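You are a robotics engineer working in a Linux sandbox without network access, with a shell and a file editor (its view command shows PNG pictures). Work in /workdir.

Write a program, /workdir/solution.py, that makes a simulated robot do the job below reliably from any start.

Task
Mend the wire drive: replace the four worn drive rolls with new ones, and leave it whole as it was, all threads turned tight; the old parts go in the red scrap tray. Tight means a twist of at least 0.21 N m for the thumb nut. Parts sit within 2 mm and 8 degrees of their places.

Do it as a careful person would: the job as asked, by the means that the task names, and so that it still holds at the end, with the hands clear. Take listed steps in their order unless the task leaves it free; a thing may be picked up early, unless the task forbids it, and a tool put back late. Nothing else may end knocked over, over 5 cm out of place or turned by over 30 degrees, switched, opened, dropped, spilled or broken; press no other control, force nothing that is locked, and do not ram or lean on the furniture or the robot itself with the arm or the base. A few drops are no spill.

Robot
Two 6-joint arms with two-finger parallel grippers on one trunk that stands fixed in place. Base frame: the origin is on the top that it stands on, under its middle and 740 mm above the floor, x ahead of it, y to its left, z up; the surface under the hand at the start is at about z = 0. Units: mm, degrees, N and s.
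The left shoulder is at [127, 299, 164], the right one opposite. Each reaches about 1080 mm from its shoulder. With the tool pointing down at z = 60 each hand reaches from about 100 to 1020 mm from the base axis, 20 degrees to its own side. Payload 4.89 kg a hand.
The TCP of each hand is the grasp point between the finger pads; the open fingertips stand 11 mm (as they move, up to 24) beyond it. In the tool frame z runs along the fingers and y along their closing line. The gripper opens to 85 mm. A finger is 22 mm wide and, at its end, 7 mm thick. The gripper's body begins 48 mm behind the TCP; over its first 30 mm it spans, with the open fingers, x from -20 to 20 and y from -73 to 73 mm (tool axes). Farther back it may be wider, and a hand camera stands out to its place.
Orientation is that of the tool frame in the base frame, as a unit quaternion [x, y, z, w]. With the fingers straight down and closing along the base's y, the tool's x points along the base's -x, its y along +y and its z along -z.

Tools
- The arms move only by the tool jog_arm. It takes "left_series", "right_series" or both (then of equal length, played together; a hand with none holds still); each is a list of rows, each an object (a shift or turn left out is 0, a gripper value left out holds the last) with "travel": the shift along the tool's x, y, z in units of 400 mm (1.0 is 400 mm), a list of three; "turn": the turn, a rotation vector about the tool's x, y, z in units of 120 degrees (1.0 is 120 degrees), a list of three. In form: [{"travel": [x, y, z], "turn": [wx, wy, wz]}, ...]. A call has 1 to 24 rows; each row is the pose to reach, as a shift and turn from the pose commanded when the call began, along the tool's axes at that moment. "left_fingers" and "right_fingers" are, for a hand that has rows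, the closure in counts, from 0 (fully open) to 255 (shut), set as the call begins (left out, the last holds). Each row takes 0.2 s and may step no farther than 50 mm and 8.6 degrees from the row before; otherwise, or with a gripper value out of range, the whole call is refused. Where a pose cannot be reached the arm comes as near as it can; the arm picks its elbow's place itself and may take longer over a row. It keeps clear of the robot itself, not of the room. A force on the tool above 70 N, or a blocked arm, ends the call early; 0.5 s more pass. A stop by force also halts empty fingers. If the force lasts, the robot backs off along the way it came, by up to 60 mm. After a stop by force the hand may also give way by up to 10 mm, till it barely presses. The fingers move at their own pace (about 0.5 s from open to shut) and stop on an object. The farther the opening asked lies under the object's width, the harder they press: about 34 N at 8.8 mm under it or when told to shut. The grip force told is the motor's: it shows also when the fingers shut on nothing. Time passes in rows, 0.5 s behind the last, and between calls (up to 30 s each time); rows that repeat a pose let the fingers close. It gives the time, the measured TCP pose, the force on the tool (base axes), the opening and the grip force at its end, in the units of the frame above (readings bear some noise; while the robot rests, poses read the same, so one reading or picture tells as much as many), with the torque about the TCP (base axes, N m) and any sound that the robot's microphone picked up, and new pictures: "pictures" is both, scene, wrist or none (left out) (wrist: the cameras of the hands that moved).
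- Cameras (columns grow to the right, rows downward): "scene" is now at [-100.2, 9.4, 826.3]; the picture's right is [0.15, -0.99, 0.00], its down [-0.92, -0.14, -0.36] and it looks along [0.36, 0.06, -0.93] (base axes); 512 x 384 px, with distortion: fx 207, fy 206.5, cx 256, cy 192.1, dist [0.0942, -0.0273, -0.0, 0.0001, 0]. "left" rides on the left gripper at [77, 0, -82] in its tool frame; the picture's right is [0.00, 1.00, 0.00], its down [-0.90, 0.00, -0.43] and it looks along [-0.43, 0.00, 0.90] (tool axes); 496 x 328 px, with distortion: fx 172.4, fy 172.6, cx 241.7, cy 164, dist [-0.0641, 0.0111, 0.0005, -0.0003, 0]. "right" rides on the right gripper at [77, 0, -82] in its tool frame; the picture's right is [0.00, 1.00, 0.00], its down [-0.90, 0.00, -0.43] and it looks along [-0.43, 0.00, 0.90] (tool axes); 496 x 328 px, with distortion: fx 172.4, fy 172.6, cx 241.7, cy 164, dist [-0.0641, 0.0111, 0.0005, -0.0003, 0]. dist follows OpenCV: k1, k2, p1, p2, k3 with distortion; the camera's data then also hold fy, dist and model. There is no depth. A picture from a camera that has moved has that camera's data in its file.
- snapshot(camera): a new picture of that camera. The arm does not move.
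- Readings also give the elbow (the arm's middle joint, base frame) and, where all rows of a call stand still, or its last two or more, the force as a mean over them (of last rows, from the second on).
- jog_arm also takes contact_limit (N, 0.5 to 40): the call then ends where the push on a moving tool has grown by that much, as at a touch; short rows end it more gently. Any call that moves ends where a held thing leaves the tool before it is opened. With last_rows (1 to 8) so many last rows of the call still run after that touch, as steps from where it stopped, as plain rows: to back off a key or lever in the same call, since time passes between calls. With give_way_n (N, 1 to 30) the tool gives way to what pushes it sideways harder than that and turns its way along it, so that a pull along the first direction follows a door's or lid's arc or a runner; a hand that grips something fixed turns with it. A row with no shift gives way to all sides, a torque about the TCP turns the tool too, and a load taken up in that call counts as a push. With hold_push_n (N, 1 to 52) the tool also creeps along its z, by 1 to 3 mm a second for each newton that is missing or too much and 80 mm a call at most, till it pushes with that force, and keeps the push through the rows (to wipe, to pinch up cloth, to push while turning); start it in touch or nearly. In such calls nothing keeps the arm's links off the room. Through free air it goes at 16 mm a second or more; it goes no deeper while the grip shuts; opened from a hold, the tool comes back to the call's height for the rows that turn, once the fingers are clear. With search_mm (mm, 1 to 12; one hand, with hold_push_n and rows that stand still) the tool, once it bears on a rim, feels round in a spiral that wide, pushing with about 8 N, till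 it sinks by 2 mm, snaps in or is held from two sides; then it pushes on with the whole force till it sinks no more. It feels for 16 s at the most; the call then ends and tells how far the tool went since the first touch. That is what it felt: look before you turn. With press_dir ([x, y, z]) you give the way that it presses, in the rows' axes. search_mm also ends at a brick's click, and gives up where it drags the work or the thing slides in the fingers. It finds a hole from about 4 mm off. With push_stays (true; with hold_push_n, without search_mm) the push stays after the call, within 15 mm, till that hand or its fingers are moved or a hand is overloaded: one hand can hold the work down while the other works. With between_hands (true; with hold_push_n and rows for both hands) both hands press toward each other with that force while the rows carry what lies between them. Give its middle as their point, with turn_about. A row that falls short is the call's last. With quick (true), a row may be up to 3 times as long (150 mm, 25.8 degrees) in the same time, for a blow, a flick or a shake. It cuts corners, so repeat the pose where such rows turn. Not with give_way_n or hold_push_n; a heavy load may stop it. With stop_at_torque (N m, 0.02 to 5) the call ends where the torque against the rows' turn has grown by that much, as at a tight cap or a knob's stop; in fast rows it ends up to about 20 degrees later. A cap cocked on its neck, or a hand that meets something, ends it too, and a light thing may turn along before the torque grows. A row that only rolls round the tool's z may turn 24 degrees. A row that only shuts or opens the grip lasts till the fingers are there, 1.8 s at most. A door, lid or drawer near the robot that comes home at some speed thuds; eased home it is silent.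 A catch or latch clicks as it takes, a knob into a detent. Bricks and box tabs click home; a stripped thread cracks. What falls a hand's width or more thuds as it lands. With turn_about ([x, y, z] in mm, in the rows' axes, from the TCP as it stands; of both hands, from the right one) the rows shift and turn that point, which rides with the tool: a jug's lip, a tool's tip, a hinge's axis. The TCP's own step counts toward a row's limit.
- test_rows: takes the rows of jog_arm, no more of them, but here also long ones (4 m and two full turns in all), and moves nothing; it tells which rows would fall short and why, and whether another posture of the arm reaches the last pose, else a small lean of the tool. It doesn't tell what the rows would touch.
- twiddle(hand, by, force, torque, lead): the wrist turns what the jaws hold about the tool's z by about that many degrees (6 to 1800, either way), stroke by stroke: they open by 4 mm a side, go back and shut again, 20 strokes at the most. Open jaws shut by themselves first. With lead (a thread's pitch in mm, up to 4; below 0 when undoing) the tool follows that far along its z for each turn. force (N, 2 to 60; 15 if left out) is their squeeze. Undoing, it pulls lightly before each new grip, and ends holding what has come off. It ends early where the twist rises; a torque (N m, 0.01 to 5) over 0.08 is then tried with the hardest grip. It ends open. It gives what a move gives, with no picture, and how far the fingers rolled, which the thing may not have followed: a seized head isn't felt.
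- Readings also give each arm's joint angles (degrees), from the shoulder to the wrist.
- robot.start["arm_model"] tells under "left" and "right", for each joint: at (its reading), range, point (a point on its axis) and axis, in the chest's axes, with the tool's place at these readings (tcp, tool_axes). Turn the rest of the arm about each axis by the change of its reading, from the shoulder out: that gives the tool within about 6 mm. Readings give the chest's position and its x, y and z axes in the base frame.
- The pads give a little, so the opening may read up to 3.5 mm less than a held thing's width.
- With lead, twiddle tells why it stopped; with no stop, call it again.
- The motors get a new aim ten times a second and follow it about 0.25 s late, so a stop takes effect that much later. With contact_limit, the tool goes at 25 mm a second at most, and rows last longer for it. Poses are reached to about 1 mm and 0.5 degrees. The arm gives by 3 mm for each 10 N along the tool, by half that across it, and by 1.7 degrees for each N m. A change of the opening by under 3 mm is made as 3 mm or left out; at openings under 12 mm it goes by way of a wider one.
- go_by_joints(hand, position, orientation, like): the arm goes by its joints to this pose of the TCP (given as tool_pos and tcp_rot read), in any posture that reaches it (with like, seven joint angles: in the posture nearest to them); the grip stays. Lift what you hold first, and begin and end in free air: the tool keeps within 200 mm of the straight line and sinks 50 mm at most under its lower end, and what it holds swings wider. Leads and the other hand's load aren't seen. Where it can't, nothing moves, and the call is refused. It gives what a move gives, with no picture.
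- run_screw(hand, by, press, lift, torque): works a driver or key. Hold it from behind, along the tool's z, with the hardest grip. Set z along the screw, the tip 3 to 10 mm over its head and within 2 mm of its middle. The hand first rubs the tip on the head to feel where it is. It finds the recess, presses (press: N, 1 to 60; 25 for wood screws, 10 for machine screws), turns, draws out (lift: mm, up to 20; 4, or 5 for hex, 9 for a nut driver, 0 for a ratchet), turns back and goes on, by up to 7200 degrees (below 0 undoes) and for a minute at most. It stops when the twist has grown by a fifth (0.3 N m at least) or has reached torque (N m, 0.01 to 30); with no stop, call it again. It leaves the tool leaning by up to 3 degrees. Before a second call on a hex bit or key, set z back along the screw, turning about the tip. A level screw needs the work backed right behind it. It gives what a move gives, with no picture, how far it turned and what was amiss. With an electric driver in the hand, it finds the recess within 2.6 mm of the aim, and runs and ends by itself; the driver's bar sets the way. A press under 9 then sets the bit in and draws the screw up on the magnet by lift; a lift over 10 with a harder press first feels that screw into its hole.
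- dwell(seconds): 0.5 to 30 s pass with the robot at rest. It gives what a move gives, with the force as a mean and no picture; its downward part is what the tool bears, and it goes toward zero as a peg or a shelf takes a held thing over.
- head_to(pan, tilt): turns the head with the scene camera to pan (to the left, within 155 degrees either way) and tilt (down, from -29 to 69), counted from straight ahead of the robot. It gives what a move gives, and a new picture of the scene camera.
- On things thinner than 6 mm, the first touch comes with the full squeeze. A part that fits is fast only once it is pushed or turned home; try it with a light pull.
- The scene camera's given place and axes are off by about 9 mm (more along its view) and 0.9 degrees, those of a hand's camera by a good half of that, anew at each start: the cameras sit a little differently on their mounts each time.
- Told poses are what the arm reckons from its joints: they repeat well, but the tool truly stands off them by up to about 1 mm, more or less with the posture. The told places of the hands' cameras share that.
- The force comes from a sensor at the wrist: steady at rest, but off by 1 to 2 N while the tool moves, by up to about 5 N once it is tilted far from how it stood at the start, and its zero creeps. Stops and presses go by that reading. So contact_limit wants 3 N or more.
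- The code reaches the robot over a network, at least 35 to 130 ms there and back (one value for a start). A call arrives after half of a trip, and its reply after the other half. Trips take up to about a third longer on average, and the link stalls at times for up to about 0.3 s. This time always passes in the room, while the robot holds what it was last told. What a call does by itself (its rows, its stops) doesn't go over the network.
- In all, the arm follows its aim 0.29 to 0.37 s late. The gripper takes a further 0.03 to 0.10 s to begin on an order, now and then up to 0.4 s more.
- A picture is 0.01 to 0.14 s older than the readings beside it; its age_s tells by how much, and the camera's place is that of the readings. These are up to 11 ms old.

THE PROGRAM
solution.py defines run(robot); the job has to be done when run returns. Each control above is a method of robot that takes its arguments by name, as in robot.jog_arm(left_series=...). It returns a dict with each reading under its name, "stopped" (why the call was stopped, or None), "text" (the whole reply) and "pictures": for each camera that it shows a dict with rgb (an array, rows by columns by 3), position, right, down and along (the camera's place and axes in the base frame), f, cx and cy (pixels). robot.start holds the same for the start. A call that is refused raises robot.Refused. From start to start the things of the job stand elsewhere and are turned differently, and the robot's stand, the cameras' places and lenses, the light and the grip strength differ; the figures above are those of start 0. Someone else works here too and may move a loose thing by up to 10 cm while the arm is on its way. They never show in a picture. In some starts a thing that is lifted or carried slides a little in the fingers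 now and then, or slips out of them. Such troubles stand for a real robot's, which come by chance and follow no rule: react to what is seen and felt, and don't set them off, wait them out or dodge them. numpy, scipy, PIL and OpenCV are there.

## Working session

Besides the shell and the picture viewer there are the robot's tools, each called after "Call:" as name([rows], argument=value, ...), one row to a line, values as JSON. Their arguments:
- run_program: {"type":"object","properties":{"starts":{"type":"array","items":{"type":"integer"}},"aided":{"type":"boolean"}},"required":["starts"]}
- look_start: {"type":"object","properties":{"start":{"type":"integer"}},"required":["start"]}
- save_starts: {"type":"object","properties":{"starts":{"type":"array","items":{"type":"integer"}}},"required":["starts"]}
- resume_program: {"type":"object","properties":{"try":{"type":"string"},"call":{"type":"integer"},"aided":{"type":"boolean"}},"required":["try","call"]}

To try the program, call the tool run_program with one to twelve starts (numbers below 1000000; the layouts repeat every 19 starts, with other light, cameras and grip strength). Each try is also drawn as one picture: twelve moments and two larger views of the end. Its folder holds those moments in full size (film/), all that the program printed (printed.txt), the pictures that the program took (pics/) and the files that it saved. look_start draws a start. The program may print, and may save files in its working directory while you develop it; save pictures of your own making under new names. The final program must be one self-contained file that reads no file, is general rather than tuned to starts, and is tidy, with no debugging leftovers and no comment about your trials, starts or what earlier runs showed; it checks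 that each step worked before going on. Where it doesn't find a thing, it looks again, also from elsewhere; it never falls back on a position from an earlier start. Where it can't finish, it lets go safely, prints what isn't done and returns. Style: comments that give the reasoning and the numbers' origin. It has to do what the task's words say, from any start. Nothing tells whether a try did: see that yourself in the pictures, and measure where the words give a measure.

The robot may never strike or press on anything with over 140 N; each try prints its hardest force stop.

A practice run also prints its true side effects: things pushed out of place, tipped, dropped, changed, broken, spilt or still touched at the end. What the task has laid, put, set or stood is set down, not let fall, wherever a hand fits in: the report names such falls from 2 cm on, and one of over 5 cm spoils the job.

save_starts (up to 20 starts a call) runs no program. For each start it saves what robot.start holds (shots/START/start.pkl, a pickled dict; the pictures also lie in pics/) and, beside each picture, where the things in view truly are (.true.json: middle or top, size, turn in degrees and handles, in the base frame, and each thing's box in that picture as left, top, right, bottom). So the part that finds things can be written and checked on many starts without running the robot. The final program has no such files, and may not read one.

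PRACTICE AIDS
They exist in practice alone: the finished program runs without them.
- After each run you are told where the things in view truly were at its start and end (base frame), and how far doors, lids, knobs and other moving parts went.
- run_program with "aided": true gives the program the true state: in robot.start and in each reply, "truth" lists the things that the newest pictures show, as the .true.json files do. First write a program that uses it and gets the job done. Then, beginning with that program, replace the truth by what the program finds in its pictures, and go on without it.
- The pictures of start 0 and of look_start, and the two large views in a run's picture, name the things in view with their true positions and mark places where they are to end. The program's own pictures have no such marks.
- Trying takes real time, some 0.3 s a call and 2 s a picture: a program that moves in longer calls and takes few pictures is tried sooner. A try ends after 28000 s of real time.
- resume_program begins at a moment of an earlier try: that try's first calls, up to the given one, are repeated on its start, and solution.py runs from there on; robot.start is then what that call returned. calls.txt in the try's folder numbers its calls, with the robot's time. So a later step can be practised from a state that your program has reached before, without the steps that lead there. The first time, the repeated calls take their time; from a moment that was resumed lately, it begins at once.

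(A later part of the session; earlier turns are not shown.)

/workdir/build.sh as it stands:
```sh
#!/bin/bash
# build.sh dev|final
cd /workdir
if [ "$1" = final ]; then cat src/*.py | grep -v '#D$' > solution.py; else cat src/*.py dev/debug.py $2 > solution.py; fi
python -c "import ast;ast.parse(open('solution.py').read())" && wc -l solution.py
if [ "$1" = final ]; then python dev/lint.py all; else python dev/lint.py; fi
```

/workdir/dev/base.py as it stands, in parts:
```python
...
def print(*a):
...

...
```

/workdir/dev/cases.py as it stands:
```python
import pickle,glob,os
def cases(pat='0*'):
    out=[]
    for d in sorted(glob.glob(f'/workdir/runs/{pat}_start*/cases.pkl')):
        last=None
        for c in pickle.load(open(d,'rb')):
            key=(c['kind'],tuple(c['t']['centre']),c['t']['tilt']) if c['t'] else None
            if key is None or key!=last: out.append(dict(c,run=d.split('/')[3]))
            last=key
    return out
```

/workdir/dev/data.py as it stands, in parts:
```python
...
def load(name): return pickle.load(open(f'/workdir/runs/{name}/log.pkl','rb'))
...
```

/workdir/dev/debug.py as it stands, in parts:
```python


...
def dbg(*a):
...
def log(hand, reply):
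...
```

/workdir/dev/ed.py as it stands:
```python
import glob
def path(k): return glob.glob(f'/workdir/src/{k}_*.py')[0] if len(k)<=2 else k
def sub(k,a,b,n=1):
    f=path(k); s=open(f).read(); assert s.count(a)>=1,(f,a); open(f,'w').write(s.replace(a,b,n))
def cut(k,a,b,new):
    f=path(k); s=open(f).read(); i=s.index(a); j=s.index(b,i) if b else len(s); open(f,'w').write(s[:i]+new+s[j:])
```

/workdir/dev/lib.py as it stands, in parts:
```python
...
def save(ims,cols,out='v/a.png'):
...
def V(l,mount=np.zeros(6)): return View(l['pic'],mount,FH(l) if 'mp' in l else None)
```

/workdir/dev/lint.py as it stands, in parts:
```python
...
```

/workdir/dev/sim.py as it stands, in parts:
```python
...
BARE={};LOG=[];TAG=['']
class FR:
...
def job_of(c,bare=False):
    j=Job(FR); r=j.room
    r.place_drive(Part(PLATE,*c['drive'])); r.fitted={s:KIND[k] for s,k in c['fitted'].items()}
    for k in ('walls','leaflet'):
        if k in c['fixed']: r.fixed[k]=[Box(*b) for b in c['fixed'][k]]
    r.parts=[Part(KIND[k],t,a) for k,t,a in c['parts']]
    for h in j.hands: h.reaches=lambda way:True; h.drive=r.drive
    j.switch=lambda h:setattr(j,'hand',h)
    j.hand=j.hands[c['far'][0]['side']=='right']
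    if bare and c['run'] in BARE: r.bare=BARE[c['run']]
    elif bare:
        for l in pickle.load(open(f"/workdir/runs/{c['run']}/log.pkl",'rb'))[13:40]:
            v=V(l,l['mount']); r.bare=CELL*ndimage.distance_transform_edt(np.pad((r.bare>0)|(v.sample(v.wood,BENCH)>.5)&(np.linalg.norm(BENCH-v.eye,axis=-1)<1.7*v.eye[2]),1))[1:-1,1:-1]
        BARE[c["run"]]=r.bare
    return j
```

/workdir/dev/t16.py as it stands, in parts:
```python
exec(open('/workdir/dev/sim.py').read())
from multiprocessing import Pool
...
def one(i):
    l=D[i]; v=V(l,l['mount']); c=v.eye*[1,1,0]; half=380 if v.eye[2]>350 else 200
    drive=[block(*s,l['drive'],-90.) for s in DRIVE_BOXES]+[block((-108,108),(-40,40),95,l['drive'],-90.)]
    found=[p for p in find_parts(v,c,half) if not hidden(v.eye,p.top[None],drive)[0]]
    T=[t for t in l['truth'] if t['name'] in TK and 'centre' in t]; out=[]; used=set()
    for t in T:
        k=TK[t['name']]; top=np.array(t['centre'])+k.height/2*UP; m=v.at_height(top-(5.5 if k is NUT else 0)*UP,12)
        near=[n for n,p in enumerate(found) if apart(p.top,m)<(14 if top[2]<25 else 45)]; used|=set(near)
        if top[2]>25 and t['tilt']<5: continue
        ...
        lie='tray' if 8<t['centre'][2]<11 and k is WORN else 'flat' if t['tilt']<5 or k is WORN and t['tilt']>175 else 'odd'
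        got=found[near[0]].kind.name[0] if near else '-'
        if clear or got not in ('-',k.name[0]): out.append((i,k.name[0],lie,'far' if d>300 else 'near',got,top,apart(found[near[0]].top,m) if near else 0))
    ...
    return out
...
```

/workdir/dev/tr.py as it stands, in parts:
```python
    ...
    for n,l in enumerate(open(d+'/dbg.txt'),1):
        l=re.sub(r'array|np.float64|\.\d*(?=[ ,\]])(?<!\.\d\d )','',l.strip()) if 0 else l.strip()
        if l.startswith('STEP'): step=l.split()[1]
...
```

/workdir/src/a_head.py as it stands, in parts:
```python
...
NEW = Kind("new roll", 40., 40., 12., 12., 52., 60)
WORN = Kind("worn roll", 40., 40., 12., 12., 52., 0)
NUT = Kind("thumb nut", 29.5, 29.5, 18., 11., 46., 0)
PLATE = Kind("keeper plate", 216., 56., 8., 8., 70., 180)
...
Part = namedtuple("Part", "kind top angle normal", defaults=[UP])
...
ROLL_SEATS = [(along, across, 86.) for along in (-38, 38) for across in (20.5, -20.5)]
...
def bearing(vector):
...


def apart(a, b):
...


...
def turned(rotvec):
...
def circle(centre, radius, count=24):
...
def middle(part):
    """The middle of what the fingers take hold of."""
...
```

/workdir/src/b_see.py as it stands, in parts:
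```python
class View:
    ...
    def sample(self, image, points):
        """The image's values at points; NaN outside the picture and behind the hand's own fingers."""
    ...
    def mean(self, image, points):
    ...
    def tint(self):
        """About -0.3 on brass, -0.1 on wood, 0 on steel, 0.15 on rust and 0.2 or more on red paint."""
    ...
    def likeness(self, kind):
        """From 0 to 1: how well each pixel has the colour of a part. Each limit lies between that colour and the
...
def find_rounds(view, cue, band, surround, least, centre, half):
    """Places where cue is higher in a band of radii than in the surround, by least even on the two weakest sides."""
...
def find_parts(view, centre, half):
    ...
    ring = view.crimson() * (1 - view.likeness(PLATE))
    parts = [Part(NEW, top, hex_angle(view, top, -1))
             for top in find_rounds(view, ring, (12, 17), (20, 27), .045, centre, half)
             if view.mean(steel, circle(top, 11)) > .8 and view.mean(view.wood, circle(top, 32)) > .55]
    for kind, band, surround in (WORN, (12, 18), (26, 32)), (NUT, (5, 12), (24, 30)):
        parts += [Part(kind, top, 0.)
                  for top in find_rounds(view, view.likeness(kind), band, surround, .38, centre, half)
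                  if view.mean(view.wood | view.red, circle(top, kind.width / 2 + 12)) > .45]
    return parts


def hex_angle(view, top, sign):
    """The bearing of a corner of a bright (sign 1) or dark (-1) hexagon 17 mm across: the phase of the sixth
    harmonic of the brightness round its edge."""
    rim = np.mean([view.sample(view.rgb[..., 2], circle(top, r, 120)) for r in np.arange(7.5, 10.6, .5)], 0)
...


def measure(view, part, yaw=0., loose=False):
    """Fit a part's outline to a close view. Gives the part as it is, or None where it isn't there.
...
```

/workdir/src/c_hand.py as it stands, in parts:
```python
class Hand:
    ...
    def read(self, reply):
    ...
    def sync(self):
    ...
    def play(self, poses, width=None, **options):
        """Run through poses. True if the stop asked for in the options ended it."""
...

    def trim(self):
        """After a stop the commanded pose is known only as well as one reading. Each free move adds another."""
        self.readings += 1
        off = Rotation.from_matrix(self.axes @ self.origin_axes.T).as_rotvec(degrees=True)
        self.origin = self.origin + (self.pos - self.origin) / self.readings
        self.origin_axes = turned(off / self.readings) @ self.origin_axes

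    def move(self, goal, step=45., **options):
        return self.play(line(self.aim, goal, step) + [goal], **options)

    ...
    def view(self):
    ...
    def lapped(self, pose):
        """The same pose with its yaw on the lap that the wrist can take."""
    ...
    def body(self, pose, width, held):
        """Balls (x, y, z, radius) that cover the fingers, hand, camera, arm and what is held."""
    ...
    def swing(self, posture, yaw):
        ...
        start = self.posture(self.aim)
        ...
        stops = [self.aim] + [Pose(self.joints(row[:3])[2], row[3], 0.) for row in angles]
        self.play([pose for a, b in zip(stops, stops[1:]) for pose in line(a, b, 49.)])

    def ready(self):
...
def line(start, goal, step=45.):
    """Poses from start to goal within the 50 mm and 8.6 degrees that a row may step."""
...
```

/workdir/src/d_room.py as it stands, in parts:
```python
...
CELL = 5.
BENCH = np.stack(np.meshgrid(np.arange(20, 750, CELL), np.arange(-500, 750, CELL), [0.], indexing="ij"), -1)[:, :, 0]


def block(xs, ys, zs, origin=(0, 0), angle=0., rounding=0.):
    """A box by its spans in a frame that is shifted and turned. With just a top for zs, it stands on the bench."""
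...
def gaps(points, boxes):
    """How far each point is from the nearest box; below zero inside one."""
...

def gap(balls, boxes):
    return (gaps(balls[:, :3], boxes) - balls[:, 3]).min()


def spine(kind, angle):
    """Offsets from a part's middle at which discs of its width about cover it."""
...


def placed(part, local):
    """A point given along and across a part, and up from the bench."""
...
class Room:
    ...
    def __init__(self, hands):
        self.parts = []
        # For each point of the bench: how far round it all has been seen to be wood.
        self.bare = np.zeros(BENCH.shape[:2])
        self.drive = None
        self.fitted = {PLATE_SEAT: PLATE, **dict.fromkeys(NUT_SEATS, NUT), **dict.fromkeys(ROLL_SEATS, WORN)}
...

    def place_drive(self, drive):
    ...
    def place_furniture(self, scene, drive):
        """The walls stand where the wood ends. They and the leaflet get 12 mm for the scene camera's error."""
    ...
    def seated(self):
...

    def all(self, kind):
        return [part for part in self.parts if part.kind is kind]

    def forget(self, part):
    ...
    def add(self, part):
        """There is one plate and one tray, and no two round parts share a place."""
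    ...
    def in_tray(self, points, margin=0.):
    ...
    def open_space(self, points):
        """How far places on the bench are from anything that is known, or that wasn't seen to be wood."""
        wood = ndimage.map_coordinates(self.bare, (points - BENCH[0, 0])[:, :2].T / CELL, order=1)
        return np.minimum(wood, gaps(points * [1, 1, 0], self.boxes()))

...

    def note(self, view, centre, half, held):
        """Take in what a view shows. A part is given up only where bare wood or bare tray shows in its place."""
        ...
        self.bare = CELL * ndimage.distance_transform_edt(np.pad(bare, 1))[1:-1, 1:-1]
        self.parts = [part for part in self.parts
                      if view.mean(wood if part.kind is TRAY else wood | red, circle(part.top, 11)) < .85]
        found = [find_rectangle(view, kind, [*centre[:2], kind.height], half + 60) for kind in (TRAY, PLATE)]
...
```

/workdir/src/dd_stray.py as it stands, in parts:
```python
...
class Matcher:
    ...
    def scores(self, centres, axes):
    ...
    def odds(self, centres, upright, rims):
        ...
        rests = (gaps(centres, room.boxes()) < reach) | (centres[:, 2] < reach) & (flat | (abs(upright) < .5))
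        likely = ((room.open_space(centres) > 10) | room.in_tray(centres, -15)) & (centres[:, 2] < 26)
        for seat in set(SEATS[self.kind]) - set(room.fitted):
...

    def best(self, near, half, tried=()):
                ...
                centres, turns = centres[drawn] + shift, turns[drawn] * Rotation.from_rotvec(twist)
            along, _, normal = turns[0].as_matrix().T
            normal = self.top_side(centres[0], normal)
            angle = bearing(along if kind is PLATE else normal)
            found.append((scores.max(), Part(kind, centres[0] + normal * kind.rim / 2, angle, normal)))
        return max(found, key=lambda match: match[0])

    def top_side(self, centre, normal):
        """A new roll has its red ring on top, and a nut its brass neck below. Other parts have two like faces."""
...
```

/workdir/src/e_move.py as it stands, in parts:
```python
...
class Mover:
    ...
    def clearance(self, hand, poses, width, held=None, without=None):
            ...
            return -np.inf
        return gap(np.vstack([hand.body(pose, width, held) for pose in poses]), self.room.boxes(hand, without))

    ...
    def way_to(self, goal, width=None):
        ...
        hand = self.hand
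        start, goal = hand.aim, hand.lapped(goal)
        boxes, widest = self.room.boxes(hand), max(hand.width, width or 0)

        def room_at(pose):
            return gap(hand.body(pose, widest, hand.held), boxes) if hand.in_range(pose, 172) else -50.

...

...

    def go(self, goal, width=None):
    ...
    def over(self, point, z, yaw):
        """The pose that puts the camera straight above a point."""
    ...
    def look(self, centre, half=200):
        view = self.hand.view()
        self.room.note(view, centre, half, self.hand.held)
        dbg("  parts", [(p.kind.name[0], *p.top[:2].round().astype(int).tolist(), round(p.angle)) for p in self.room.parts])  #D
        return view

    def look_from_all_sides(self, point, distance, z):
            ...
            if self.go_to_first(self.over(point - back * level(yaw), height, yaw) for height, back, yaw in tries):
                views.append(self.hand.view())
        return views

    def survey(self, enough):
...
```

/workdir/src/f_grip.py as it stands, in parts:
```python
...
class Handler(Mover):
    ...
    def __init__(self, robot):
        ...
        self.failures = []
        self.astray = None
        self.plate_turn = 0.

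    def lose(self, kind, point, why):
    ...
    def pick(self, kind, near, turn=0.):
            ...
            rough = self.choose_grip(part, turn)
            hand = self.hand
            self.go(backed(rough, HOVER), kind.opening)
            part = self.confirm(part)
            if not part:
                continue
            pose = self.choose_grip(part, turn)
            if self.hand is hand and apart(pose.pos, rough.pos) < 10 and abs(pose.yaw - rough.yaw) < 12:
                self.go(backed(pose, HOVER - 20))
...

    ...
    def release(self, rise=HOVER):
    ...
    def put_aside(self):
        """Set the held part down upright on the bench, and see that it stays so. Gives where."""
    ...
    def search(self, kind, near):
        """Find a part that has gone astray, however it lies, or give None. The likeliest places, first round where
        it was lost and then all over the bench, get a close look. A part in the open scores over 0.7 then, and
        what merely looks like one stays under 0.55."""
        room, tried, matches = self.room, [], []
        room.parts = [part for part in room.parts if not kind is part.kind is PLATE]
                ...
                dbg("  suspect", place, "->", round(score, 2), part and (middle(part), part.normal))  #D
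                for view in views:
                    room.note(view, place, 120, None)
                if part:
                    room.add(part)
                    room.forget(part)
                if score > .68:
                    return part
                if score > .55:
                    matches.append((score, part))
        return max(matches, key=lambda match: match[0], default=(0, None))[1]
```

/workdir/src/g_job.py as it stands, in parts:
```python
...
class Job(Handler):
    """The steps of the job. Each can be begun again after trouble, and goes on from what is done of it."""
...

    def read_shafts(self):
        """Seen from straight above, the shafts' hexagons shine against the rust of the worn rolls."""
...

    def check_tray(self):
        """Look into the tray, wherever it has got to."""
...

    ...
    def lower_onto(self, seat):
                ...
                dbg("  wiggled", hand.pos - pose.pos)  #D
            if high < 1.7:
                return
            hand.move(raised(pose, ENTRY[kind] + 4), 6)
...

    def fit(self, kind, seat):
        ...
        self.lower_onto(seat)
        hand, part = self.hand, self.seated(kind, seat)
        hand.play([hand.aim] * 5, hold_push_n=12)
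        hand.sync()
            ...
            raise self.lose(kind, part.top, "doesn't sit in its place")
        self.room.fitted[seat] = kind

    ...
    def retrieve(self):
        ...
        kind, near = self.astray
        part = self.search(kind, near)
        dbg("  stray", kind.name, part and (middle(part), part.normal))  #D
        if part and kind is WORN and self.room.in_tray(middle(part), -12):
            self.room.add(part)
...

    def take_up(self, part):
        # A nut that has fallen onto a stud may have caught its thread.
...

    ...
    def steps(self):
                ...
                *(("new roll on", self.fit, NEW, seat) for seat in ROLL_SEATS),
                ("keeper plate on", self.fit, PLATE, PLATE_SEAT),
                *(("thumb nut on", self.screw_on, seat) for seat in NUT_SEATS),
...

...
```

View /workdir/v/a.png

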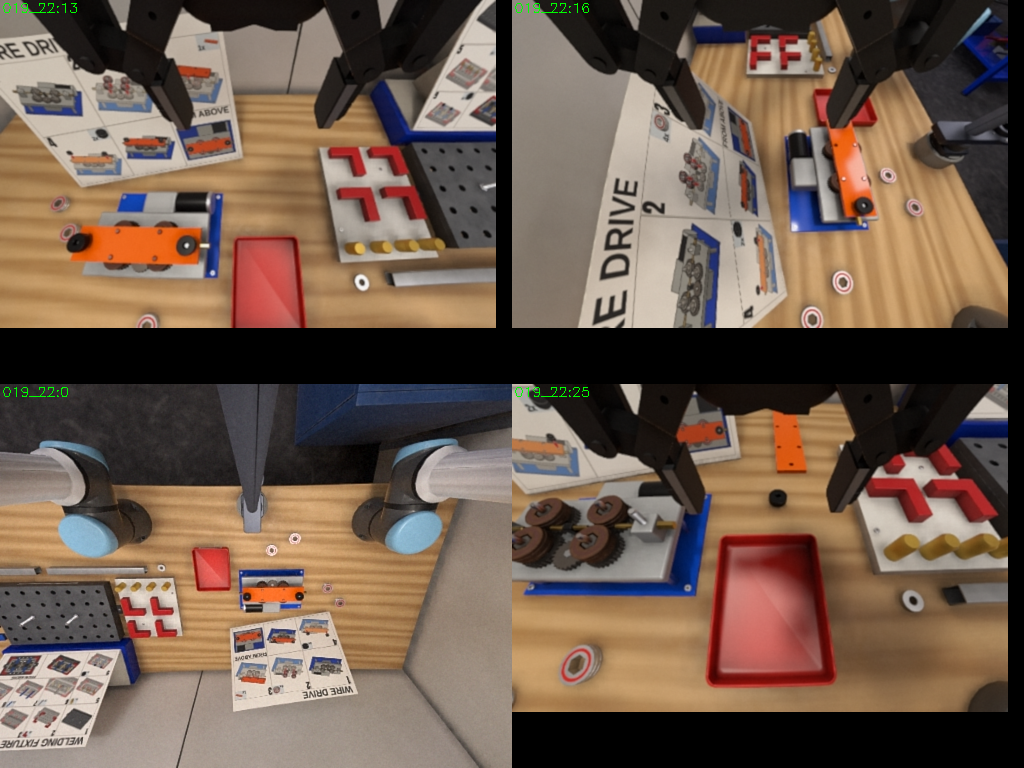

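```bash
cd /workdir && cat > /tmp/e.py <<'E'
import sys; sys.path.insert(0,'dev')
from ed import *
cut('d','def gap(balls, boxes):','def spine','''def read_chart(chart, points):
    return ndimage.map_coordinates(chart, (points[:, :2] - BENCH[0, 0, :2]).T / CELL, order=1)


''')
sub('d','''indexing="ij"), -1)[:, :, 0]
''','''indexing="ij"), -1)[:, :, 0]
# Where it is neither bare nor covered by something known, the next workplace's things stand, up to this high.
FOREIGN_HEIGHT = 55.
''')
sub('d','''        # For each point of the bench: how far round it all has been seen to be wood.
        self.bare = np.zeros(BENCH.shape[:2])
''','''        # For each point of the bench: how far round it all has been seen to be wood, and how far nothing is foreign.
        self.bare = self.familiar = np.zeros(BENCH.shape[:2])
''')
sub('d','''    def all(self, kind):''','''    def gap(self, balls, hand, without=None):
        """The least room round some balls."""
        foreign = np.hypot(read_chart(self.familiar, balls), np.maximum(balls[:, 2] - FOREIGN_HEIGHT, 0))
        return (np.minimum(gaps(balls[:, :3], self.boxes(hand, without)), foreign) - balls[:, 3]).min()

    def all(self, kind):''')
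sub('d','''        wood = ndimage.map_coordinates(self.bare, (points - BENCH[0, 0])[:, :2].T / CELL, order=1)
        return np.minimum(wood, gaps''','''        return np.minimum(read_chart(self.bare, points), gaps''')
cut('d','    def note(self','        self.parts = [part for part in self.parts\n','''    def chart(self, view):
        """Add the wood that a view shows. Patches under 55 mm across are taken for loose parts or their shadows."""
        steep = np.linalg.norm(BENCH - view.eye, axis=-1) < 1.7 * view.eye[2]
        bare = (self.bare > 0) | (view.sample(view.wood, BENCH) > .5) & steep
        foreign = (self.familiar == 0) & ~bare
        foreign[foreign] = (gaps(BENCH[foreign], self.boxes()) > 20) & ~self.in_tray(BENCH[foreign])
        self.bare = CELL * ndimage.distance_transform_edt(np.pad(bare, 1))[1:-1, 1:-1]
        self.familiar = CELL * ndimage.distance_transform_edt(~ndimage.binary_opening(foreign, np.ones((11, 11))))

    def note(self, view, centre, half, held):
        """Take in the parts in a view. One is given up only where bare wood or bare tray shows in its place."""
        wood, red = view.wood, view.red
''')
sub('e','''        return gap(np.vstack([hand.body(pose, width, held) for pose in poses]), self.room.boxes(hand, without))''',
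'''        return self.room.gap(np.vstack([hand.body(pose, width, held) for pose in poses]), hand, without)''')
sub('e','''        start, goal = hand.aim, hand.lapped(goal)
        boxes, widest = self.room.boxes(hand), max(hand.width, width or 0)
''','''        start, goal, widest = hand.aim, hand.lapped(goal), max(hand.width, width or 0)
''')
sub('e','gap(hand.body(pose, widest, hand.held), boxes) if','self.room.gap(hand.body(pose, widest, hand.held), hand) if')
sub('e','''        self.room.note(view, centre, half, self.hand.held)
''','''        self.room.note(view, centre, half, self.hand.held)
        self.room.chart(view)
''')
sub('e','''                views.append(self.hand.view())
        return views''','''                views.append(self.hand.view())
                self.room.chart(views[-1])
        return views''')
cut('f','''                for view in views:
                    room.note''',None,'''                if score > .68:
                    return part, views
                matches.append((score, part, views))
        return max(matches, key=lambda match: match[0])[1:]
''')
sub('f','room, tried, matches = self.room, [], []','room, tried, matches = self.room, [], [(.55, None, [])]')
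cut('f','''        """Find a part that has gone astray''','        room, tried','''        """Find a part that has gone astray, however it lies. Gives it or None, and the close views of it.

        The likeliest places get a close look, first round where it was lost and then all over the bench. A part in
        the open scores over 0.68. One on the drive scores little more than what only looks like it, so it is
        taken only when nothing better turns up."""
''')
sub('g','''        part = self.search(kind, near)
''','''        part, views = self.search(kind, near)
''')
cut('g','        if part and kind is WORN and','    def take_up','''        for view in views:
            self.room.note(view, part.top, 120, None)
        if part:
            self.room.add(part)
            if kind is not WORN or not self.room.in_tray(middle(part), -12):
                self.room.forget(part)
                self.astray = kind, part.top
                self.take_up(part)
        self.astray = None

''')
sub('dd','''        likely = ((room''','''        rests &= read_chart(room.familiar, centres) > 0
        likely = ((room''')
sub('dd','''            along, _, normal = turns[0].as_matrix().T
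            normal = self.top_side(centres[0], normal)
            angle = bearing(along if kind is PLATE else normal)
            found.append((scores.max(), Part(kind, centres[0] + normal * kind.rim / 2, angle, normal)))
        return max(found, key=lambda match: match[0])
''','''            found.append((scores.max(), self.as_part(centres[0], turns[0].as_matrix())))
        return max(found, key=lambda match: match[0])

    def as_part(self, centre, axes):
        kind, normal = self.kind, self.top_side(centre, axes[:, 2])
        if abs(normal[2]) > .9999 and centre[2] < 16 and self.room.open_space(centre[None])[0] > kind.width / 2:
            # The match is good to 2 mm only, but the height of what lies flat on the bench is known.
            centre[2] = kind.height - kind.rim / 2 if normal[2] > 0 else kind.rim / 2
        return Part(kind, centre + normal * kind.rim / 2, bearing(axes[:, 0] if kind is PLATE else normal), normal)
''')
# failures
sub('f','''        self.astray = None
        return spot
''','''        self.astray, self.failures = None, []
        return spot
''')
# trim
cut('c','    def trim(self):','    def move(','''    def trim(self):
        """After a stop the commanded pose is known only as well as one reading, and each free move adds another.
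        A miss beyond the arm's own 0.8 mm comes from a long move along axes that were off, and is taken whole."""
        self.readings += 1
        miss, off = self.pos - self.origin, Rotation.from_matrix(self.axes @ self.origin_axes.T).as_rotvec(degrees=True)
        self.origin = self.origin + miss * (1 if np.linalg.norm(miss) > 1.3 else 1 / self.readings)
        self.origin_axes = turned(off * (1 if np.linalg.norm(off) > .5 else 1 / self.readings)) @ self.origin_axes

''')
sub('c',"beyond the arm's own 0.8 mm comes from a long move along axes that were off, and is taken whole","beyond the arm's own 1 mm and 0.5 degrees is no scatter, and is taken whole")
sub('c','''        self.readings += 1
''','''        self.readings += 1
        if np.linalg.norm(self.pos - self.origin) > 1.3: dbg("  trim", self.readings, self.pos - self.origin, Rotation.from_matrix(self.axes @ self.origin_axes.T).as_rotvec(degrees=True))  #D
''')
sub('c','''for pose in line(a, b, 49.)])
''','''for pose in line(a, b, 49.)] + stops[-1:])
        self.trim()
''')
cut('b','''    parts = [Part(NEW, top, hex''','def hex_angle','''    parts = [Part(NEW, top, hex_angle(view, top, -1))
             for top in find_rounds(view, ring, (12, 17), (20, 27), .045, centre, half)
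             if view.mean(steel, circle(top, 11)) > .8 and view.mean(view.wood, circle(top, 32)) > .45]
    for kind, band, surround in (WORN, (12, 18), (26, 32)), (NUT, (5, 12), (24, 30)):
        for top in find_rounds(view, view.likeness(kind), band, surround, .38, centre, half):
            near, far = (view.mean(view.wood | view.red, circle(top, kind.width / 2 + out)) for out in (4, 12))
            # Steel in the hand's shadow is as dark as a nut, but a roll is wider.
            if near > .15 and far > .45 and all(apart(top, part.top) > 25 for part in parts):
                parts.append(Part(kind, top, 0.))
    return parts


''')
sub('dev/t16.py',"got=found[near[0]].kind.name[0] if near else '-'","got=found[near[-1]].kind.name[0] if near else '-'")
cut('dev/sim.py','    if bare and c','    return j','''    if bare and c['run'] in BARE: r.bare,r.familiar=BARE[c['run']]
    elif bare:
        for l in pickle.load(open(f"/workdir/runs/{c['run']}/log.pkl",'rb'))[13:40]: r.chart(V(l,l['mount']))
        BARE[c["run"]]=r.bare,r.familiar
    if bare:
        for l in c['far']+c['close']: r.chart(V(l,l['mount']))
''')
E
python /tmp/e.py; ./build.sh dev; cat > dev/t21.py <<'E'
exec(open('/workdir/dev/sim.py').read())
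ims=[]
for s,d in ((22,(300,70)),(24,(300,-30)),(28,(250,120)),(25,(300,120))):
    L=pickle.load(open(f'/workdir/runs/019_start{s}/log.pkl','rb')); j=Job(FR); r=j.room; r.place_drive(Part(PLATE,np.array([*d,95.]),-90.)); r.place_furniture(V(L[0]),r.drive)
    for l in L[13:17]:
        v=V(l,l['mount']); r.note(v,v.eye,380,None); t=time.time(); r.chart(v); t=time.time()-t
    im=np.dstack([(r.familiar==0)*255,(r.bare>0)*200,(gaps(BENCH.reshape(-1,3),r.boxes())<0).reshape(r.bare.shape)*255])[::-1,::-1]
    ims.append(cv2.resize(im.astype(np.uint8),None,fx=2,fy=2,interpolation=0))
print(t); save(ims,2)
E
OMP_NUM_THREADS=1 python dev/t21.py;  OMP_NUM_THREADS=1 python dev/t16.py 1 >/tmp/o; cat /tmp/o; OMP_NUM_THREADS=1 python dev/t21.py
```

```text
1679 solution.py
0.037491798400878906
-   {'t': 20, 'n': 1, 'w': 1}
n flat far {'n': 359}
n flat near {'n': 225}
n odd far {'-': 3}
n odd near {'-': 17, 'n': 1}
t flat far {'t': 88}
t flat near {'t': 192}
t odd far {'-': 2}
t odd near {'-': 3, 't': 1}
w flat far {'w': 53}
w flat near {'w': 54}
w odd far {'-': 1}
w odd near {'-': 9, 't': 1}
w tray far {'w': 113}
w tray near {'w': 231}
err [1.34 3.41 6.72]
0.037774085998535156
```

View /workdir/v/a.png

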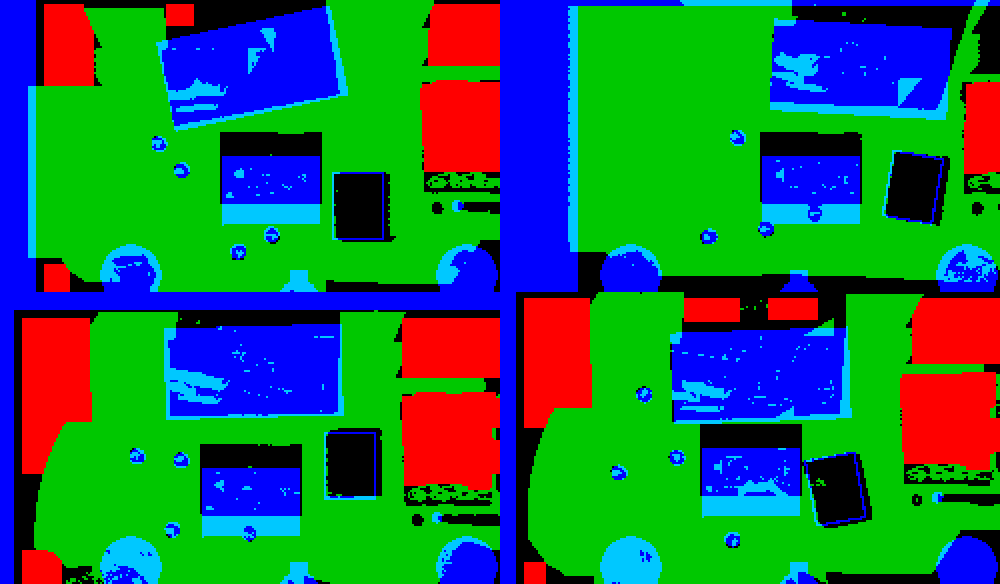

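```bash
cd /workdir && cat > /tmp/e.py <<'E'
import sys; sys.path.insert(0,'dev')
from ed import *
sub('d','''        bare = (self.bare > 0) | (view.sample(view.wood, BENCH) > .5) & steep
''','''        # Brass has the hue of wood, and so has the blurred edge of anything red.
        wood = view.sample(view.wood & (view.tint() > -.25), BENCH) > .5
        bare = (self.bare > 0) | ndimage.binary_opening(wood & steep, iterations=2)
''')
sub('dev/t21.py','-90.','90.')
sub('dev/t16.py','-90.','90.',9)
E
python /tmp/e.py; OMP_NUM_THREADS=1 python dev/t21.py; f(){ sed -n "$2p" runs/019_start$1/dbg.txt | grep -v "^  parts" | sed 's/np.float64//g;s/array//g;s/  */ /g' | cut -c1-${3:-170}; }; f 25 232,322 | grep -v "pic\|measure\|go " | cut -c1-90
```

```text
0.045250892639160156
 held [ 1.94 0.46 13.28] -0.88 0.74 moved [ 0.47 0.46 -0.61]
 held [ 2.37 0.62 12.75] -0.88 0.46 moved [ 0.43 0.16 -0.53]
 seat new roll (0.0, 0.0, 0) [ 0.66 0.24 10.13] 0.28
 wiggled [0.26 0.14 2.53]
 held [ 2.62 0.59 13.56] -0.88 1.91 moved [ 0.25 -0.03 0.81]
 seat new roll (0.0, 0.0, 5.0) [-0.49 0.31 8.66] 0.32
 wiggled [ 1.11 -0.19 2.86]
 held [ 3.75 0.29 12.92] -0.88 2.57 moved [ 1.13 -0.31 -0.64]
 seat new roll (0.0, 0.0, -5.0) [-0.11 -0.22 9.83] -0.11
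 wiggled [ 0.09 -0.12 9.83]
 held [ 3.92 0.91 12.92] -0.88 2.73 moved [ 0.17 0.62 -0. ]
 seat new roll (1.5, 0.0, 0) [ 0.12 -0.48 12.41] 0.04
 held [ 3.8 0.47 13.28] -0.88 2.7 moved [-0.12 -0.44 0.37]
 seat new roll (0.0, 1.5, 0) [ 0.15 -0.21 10.75] 0.04
 held [ 3.66 0.49 13.17] -0.88 2.69 moved [-0.14 0.02 -0.12]
 seat new roll (-1.5, 0.0, 0) [0.69 0.1 9.88] 0.05
 wiggled [-0.21 0.2 8.88]
 held [ 4.09 0.47 12.89] -0.88 -3.5 moved [ 0.43 -0.02 -0.28]
 seat new roll (-0.0, -1.5, 0) [-0.05 1.28 9.38] -0.19
 wiggled [ 0.25 0.28 10.28]
 held [ 4. 0.5 12.4] -0.88 -3.23 moved [-0.09 0.04 -0.49]
 seat new roll (3.0, 0.0, 0) [ 0.23 -1.28 12.74] -0.06
 held [ 4.15 0.85 12.8 ] -0.88 -3.08 moved [0.15 0.34 0.39]
 seat new roll (2.1, 2.1, 0) [-0.03 0.54 12.35] -0.18
 held [ 4.01 0.51 12.67] -0.88 -3.05 moved [-0.14 -0.34 -0.13]
 seat new roll (0.0, 3.0, 0) [ 0.14 0.13 12.46] 0.39
 held [ 4.28 0.6 13.06] -0.88 -3.09 moved [0.26 0.09 0.39]
 seat new roll (-2.1, 2.1, 0) [ 0.07 -0.51 12.19] -0.18
 held [ 4.32 0.63 12.92] -0.88 -1.55 moved [ 0.04 0.03 -0.14]
 seat new roll (-3.0, 0.0, 0) [ 0.16 -0.35 12.21] -0.19
 held [ 3.93 0.79 13.03] -0.88 -0.65 moved [-0.39 0.16 0.12]
 seat new roll (-2.1, -2.1, 0) [ 0.47 0.02 12.11] 0.39
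 held [ 3.84 0.33 12.97] -0.88 0.15 moved [-0.08 -0.46 -0.07]
 seat new roll (-0.0, -3.0, 0) [-0.08 0.24 12.02] -0.18
 held [ 3.82 0.78 12.97] -0.88 0.22 moved [-0.03 0.45 0.01]
 seat new roll (2.1, -2.1, 0) [ 0.54 -0.08 12.12] -0.18
 held [ 3.67 0.59 13.04] -0.88 0.34 moved [-0.15 -0.19 0.07]
STEP fit (Kind(name='new roll', length=40.0, width=40.0, height=12.0, rim=12.0, opening=52
 set down [ 0.31 -0.12 0.44] 0
 grip left 0 [425.84 444.64 25. ] -3 0 119
 grip left 0 [425.79 444.76 25. ] -4 0 120
 grasp new roll [ 0.41 -0.56 0.4 ] 40.0
```

View /workdir/v/a.png

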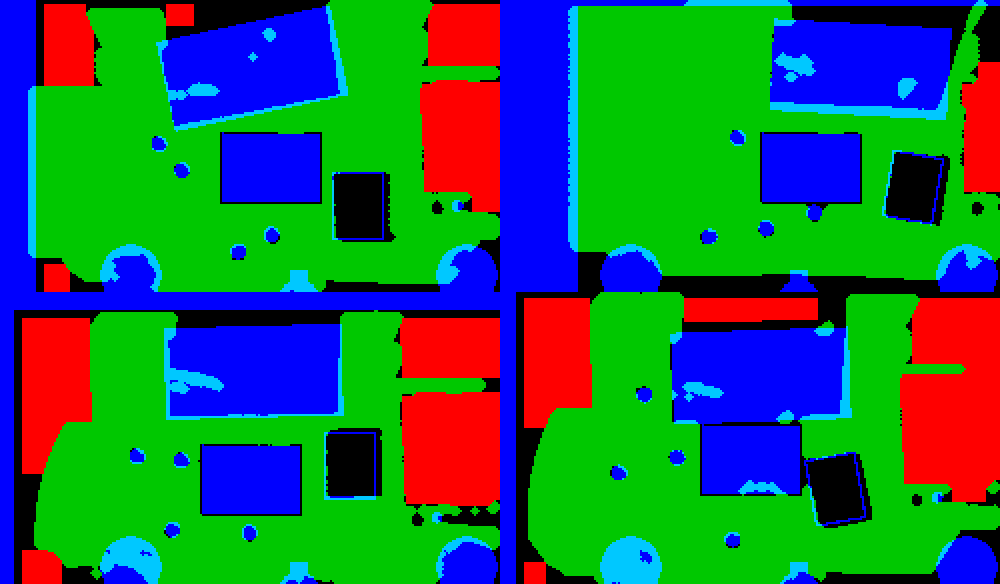

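```bash
cd /workdir && cat > /tmp/e.py <<'E'
import sys; sys.path.insert(0,'dev')
from ed import *
cut('g','    def read_shafts(self):','    def check_tray','''    def look_at_shafts(self):
        """Each roll seat, with a view from above its pair."""
        hand = self.hand
        for seats in ROLL_SEATS[:2], ROLL_SEATS[2:]:
            self.go(self.over(placed(hand.drive, np.mean(seats, 0)), 160, hand.drive.angle - 90), 85)
            yield from product(seats, [hand.view()])

    def read_shafts(self):
        """Seen from straight above, the shafts' hexagons shine against the rust of the worn rolls."""
        for seat, view in self.look_at_shafts():
            self.shaft_angles[seat] = hex_angle(view, placed(self.hand.drive, seat), 1)
        dbg("  shafts", np.array(list(self.shaft_angles.values())))  #D

    def is_on_seat(self, view, kind, seat):
        part = self.seated(kind, seat)
        seen = measure(view, part, self.hand.yaw, loose=True)
        return seen and np.linalg.norm(seen.top - part.top) < 3

    def check_rolls(self):
        """A last look at all four before the plate hides them."""
        if self.hand.held:
            self.put_aside()
        for seat in [seat for seat, view in self.look_at_shafts() if not self.is_on_seat(view, NEW, seat)]:
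            self.room.fitted.pop(seat, None)
            self.fit(NEW, seat)

''')
cut('g','        hand, part = self.hand, self.seated(kind, seat)\n        hand.play','        self.room.fitted[seat] = kind','''        hand = self.hand
        hand.play([hand.aim] * 5, hold_push_n=12)
        hand.sync()
        self.release()
        if not self.is_on_seat(hand.view(), kind, seat):
            raise self.lose(kind, hand.pos, "doesn't sit in its place")
''')
sub('g','''                ("keeper plate on"''','''                ("look at the new rolls", self.check_rolls),
                ("keeper plate on"''')
sub('g','''            if high < 1.7:
''','''            # A roll that is half way down its hexagon can't miss any more.
            if high < (5 if kind is NEW else 1.7):
''')
E
python /tmp/e.py; ./build.sh dev
```

```text
1698 solution.py
```

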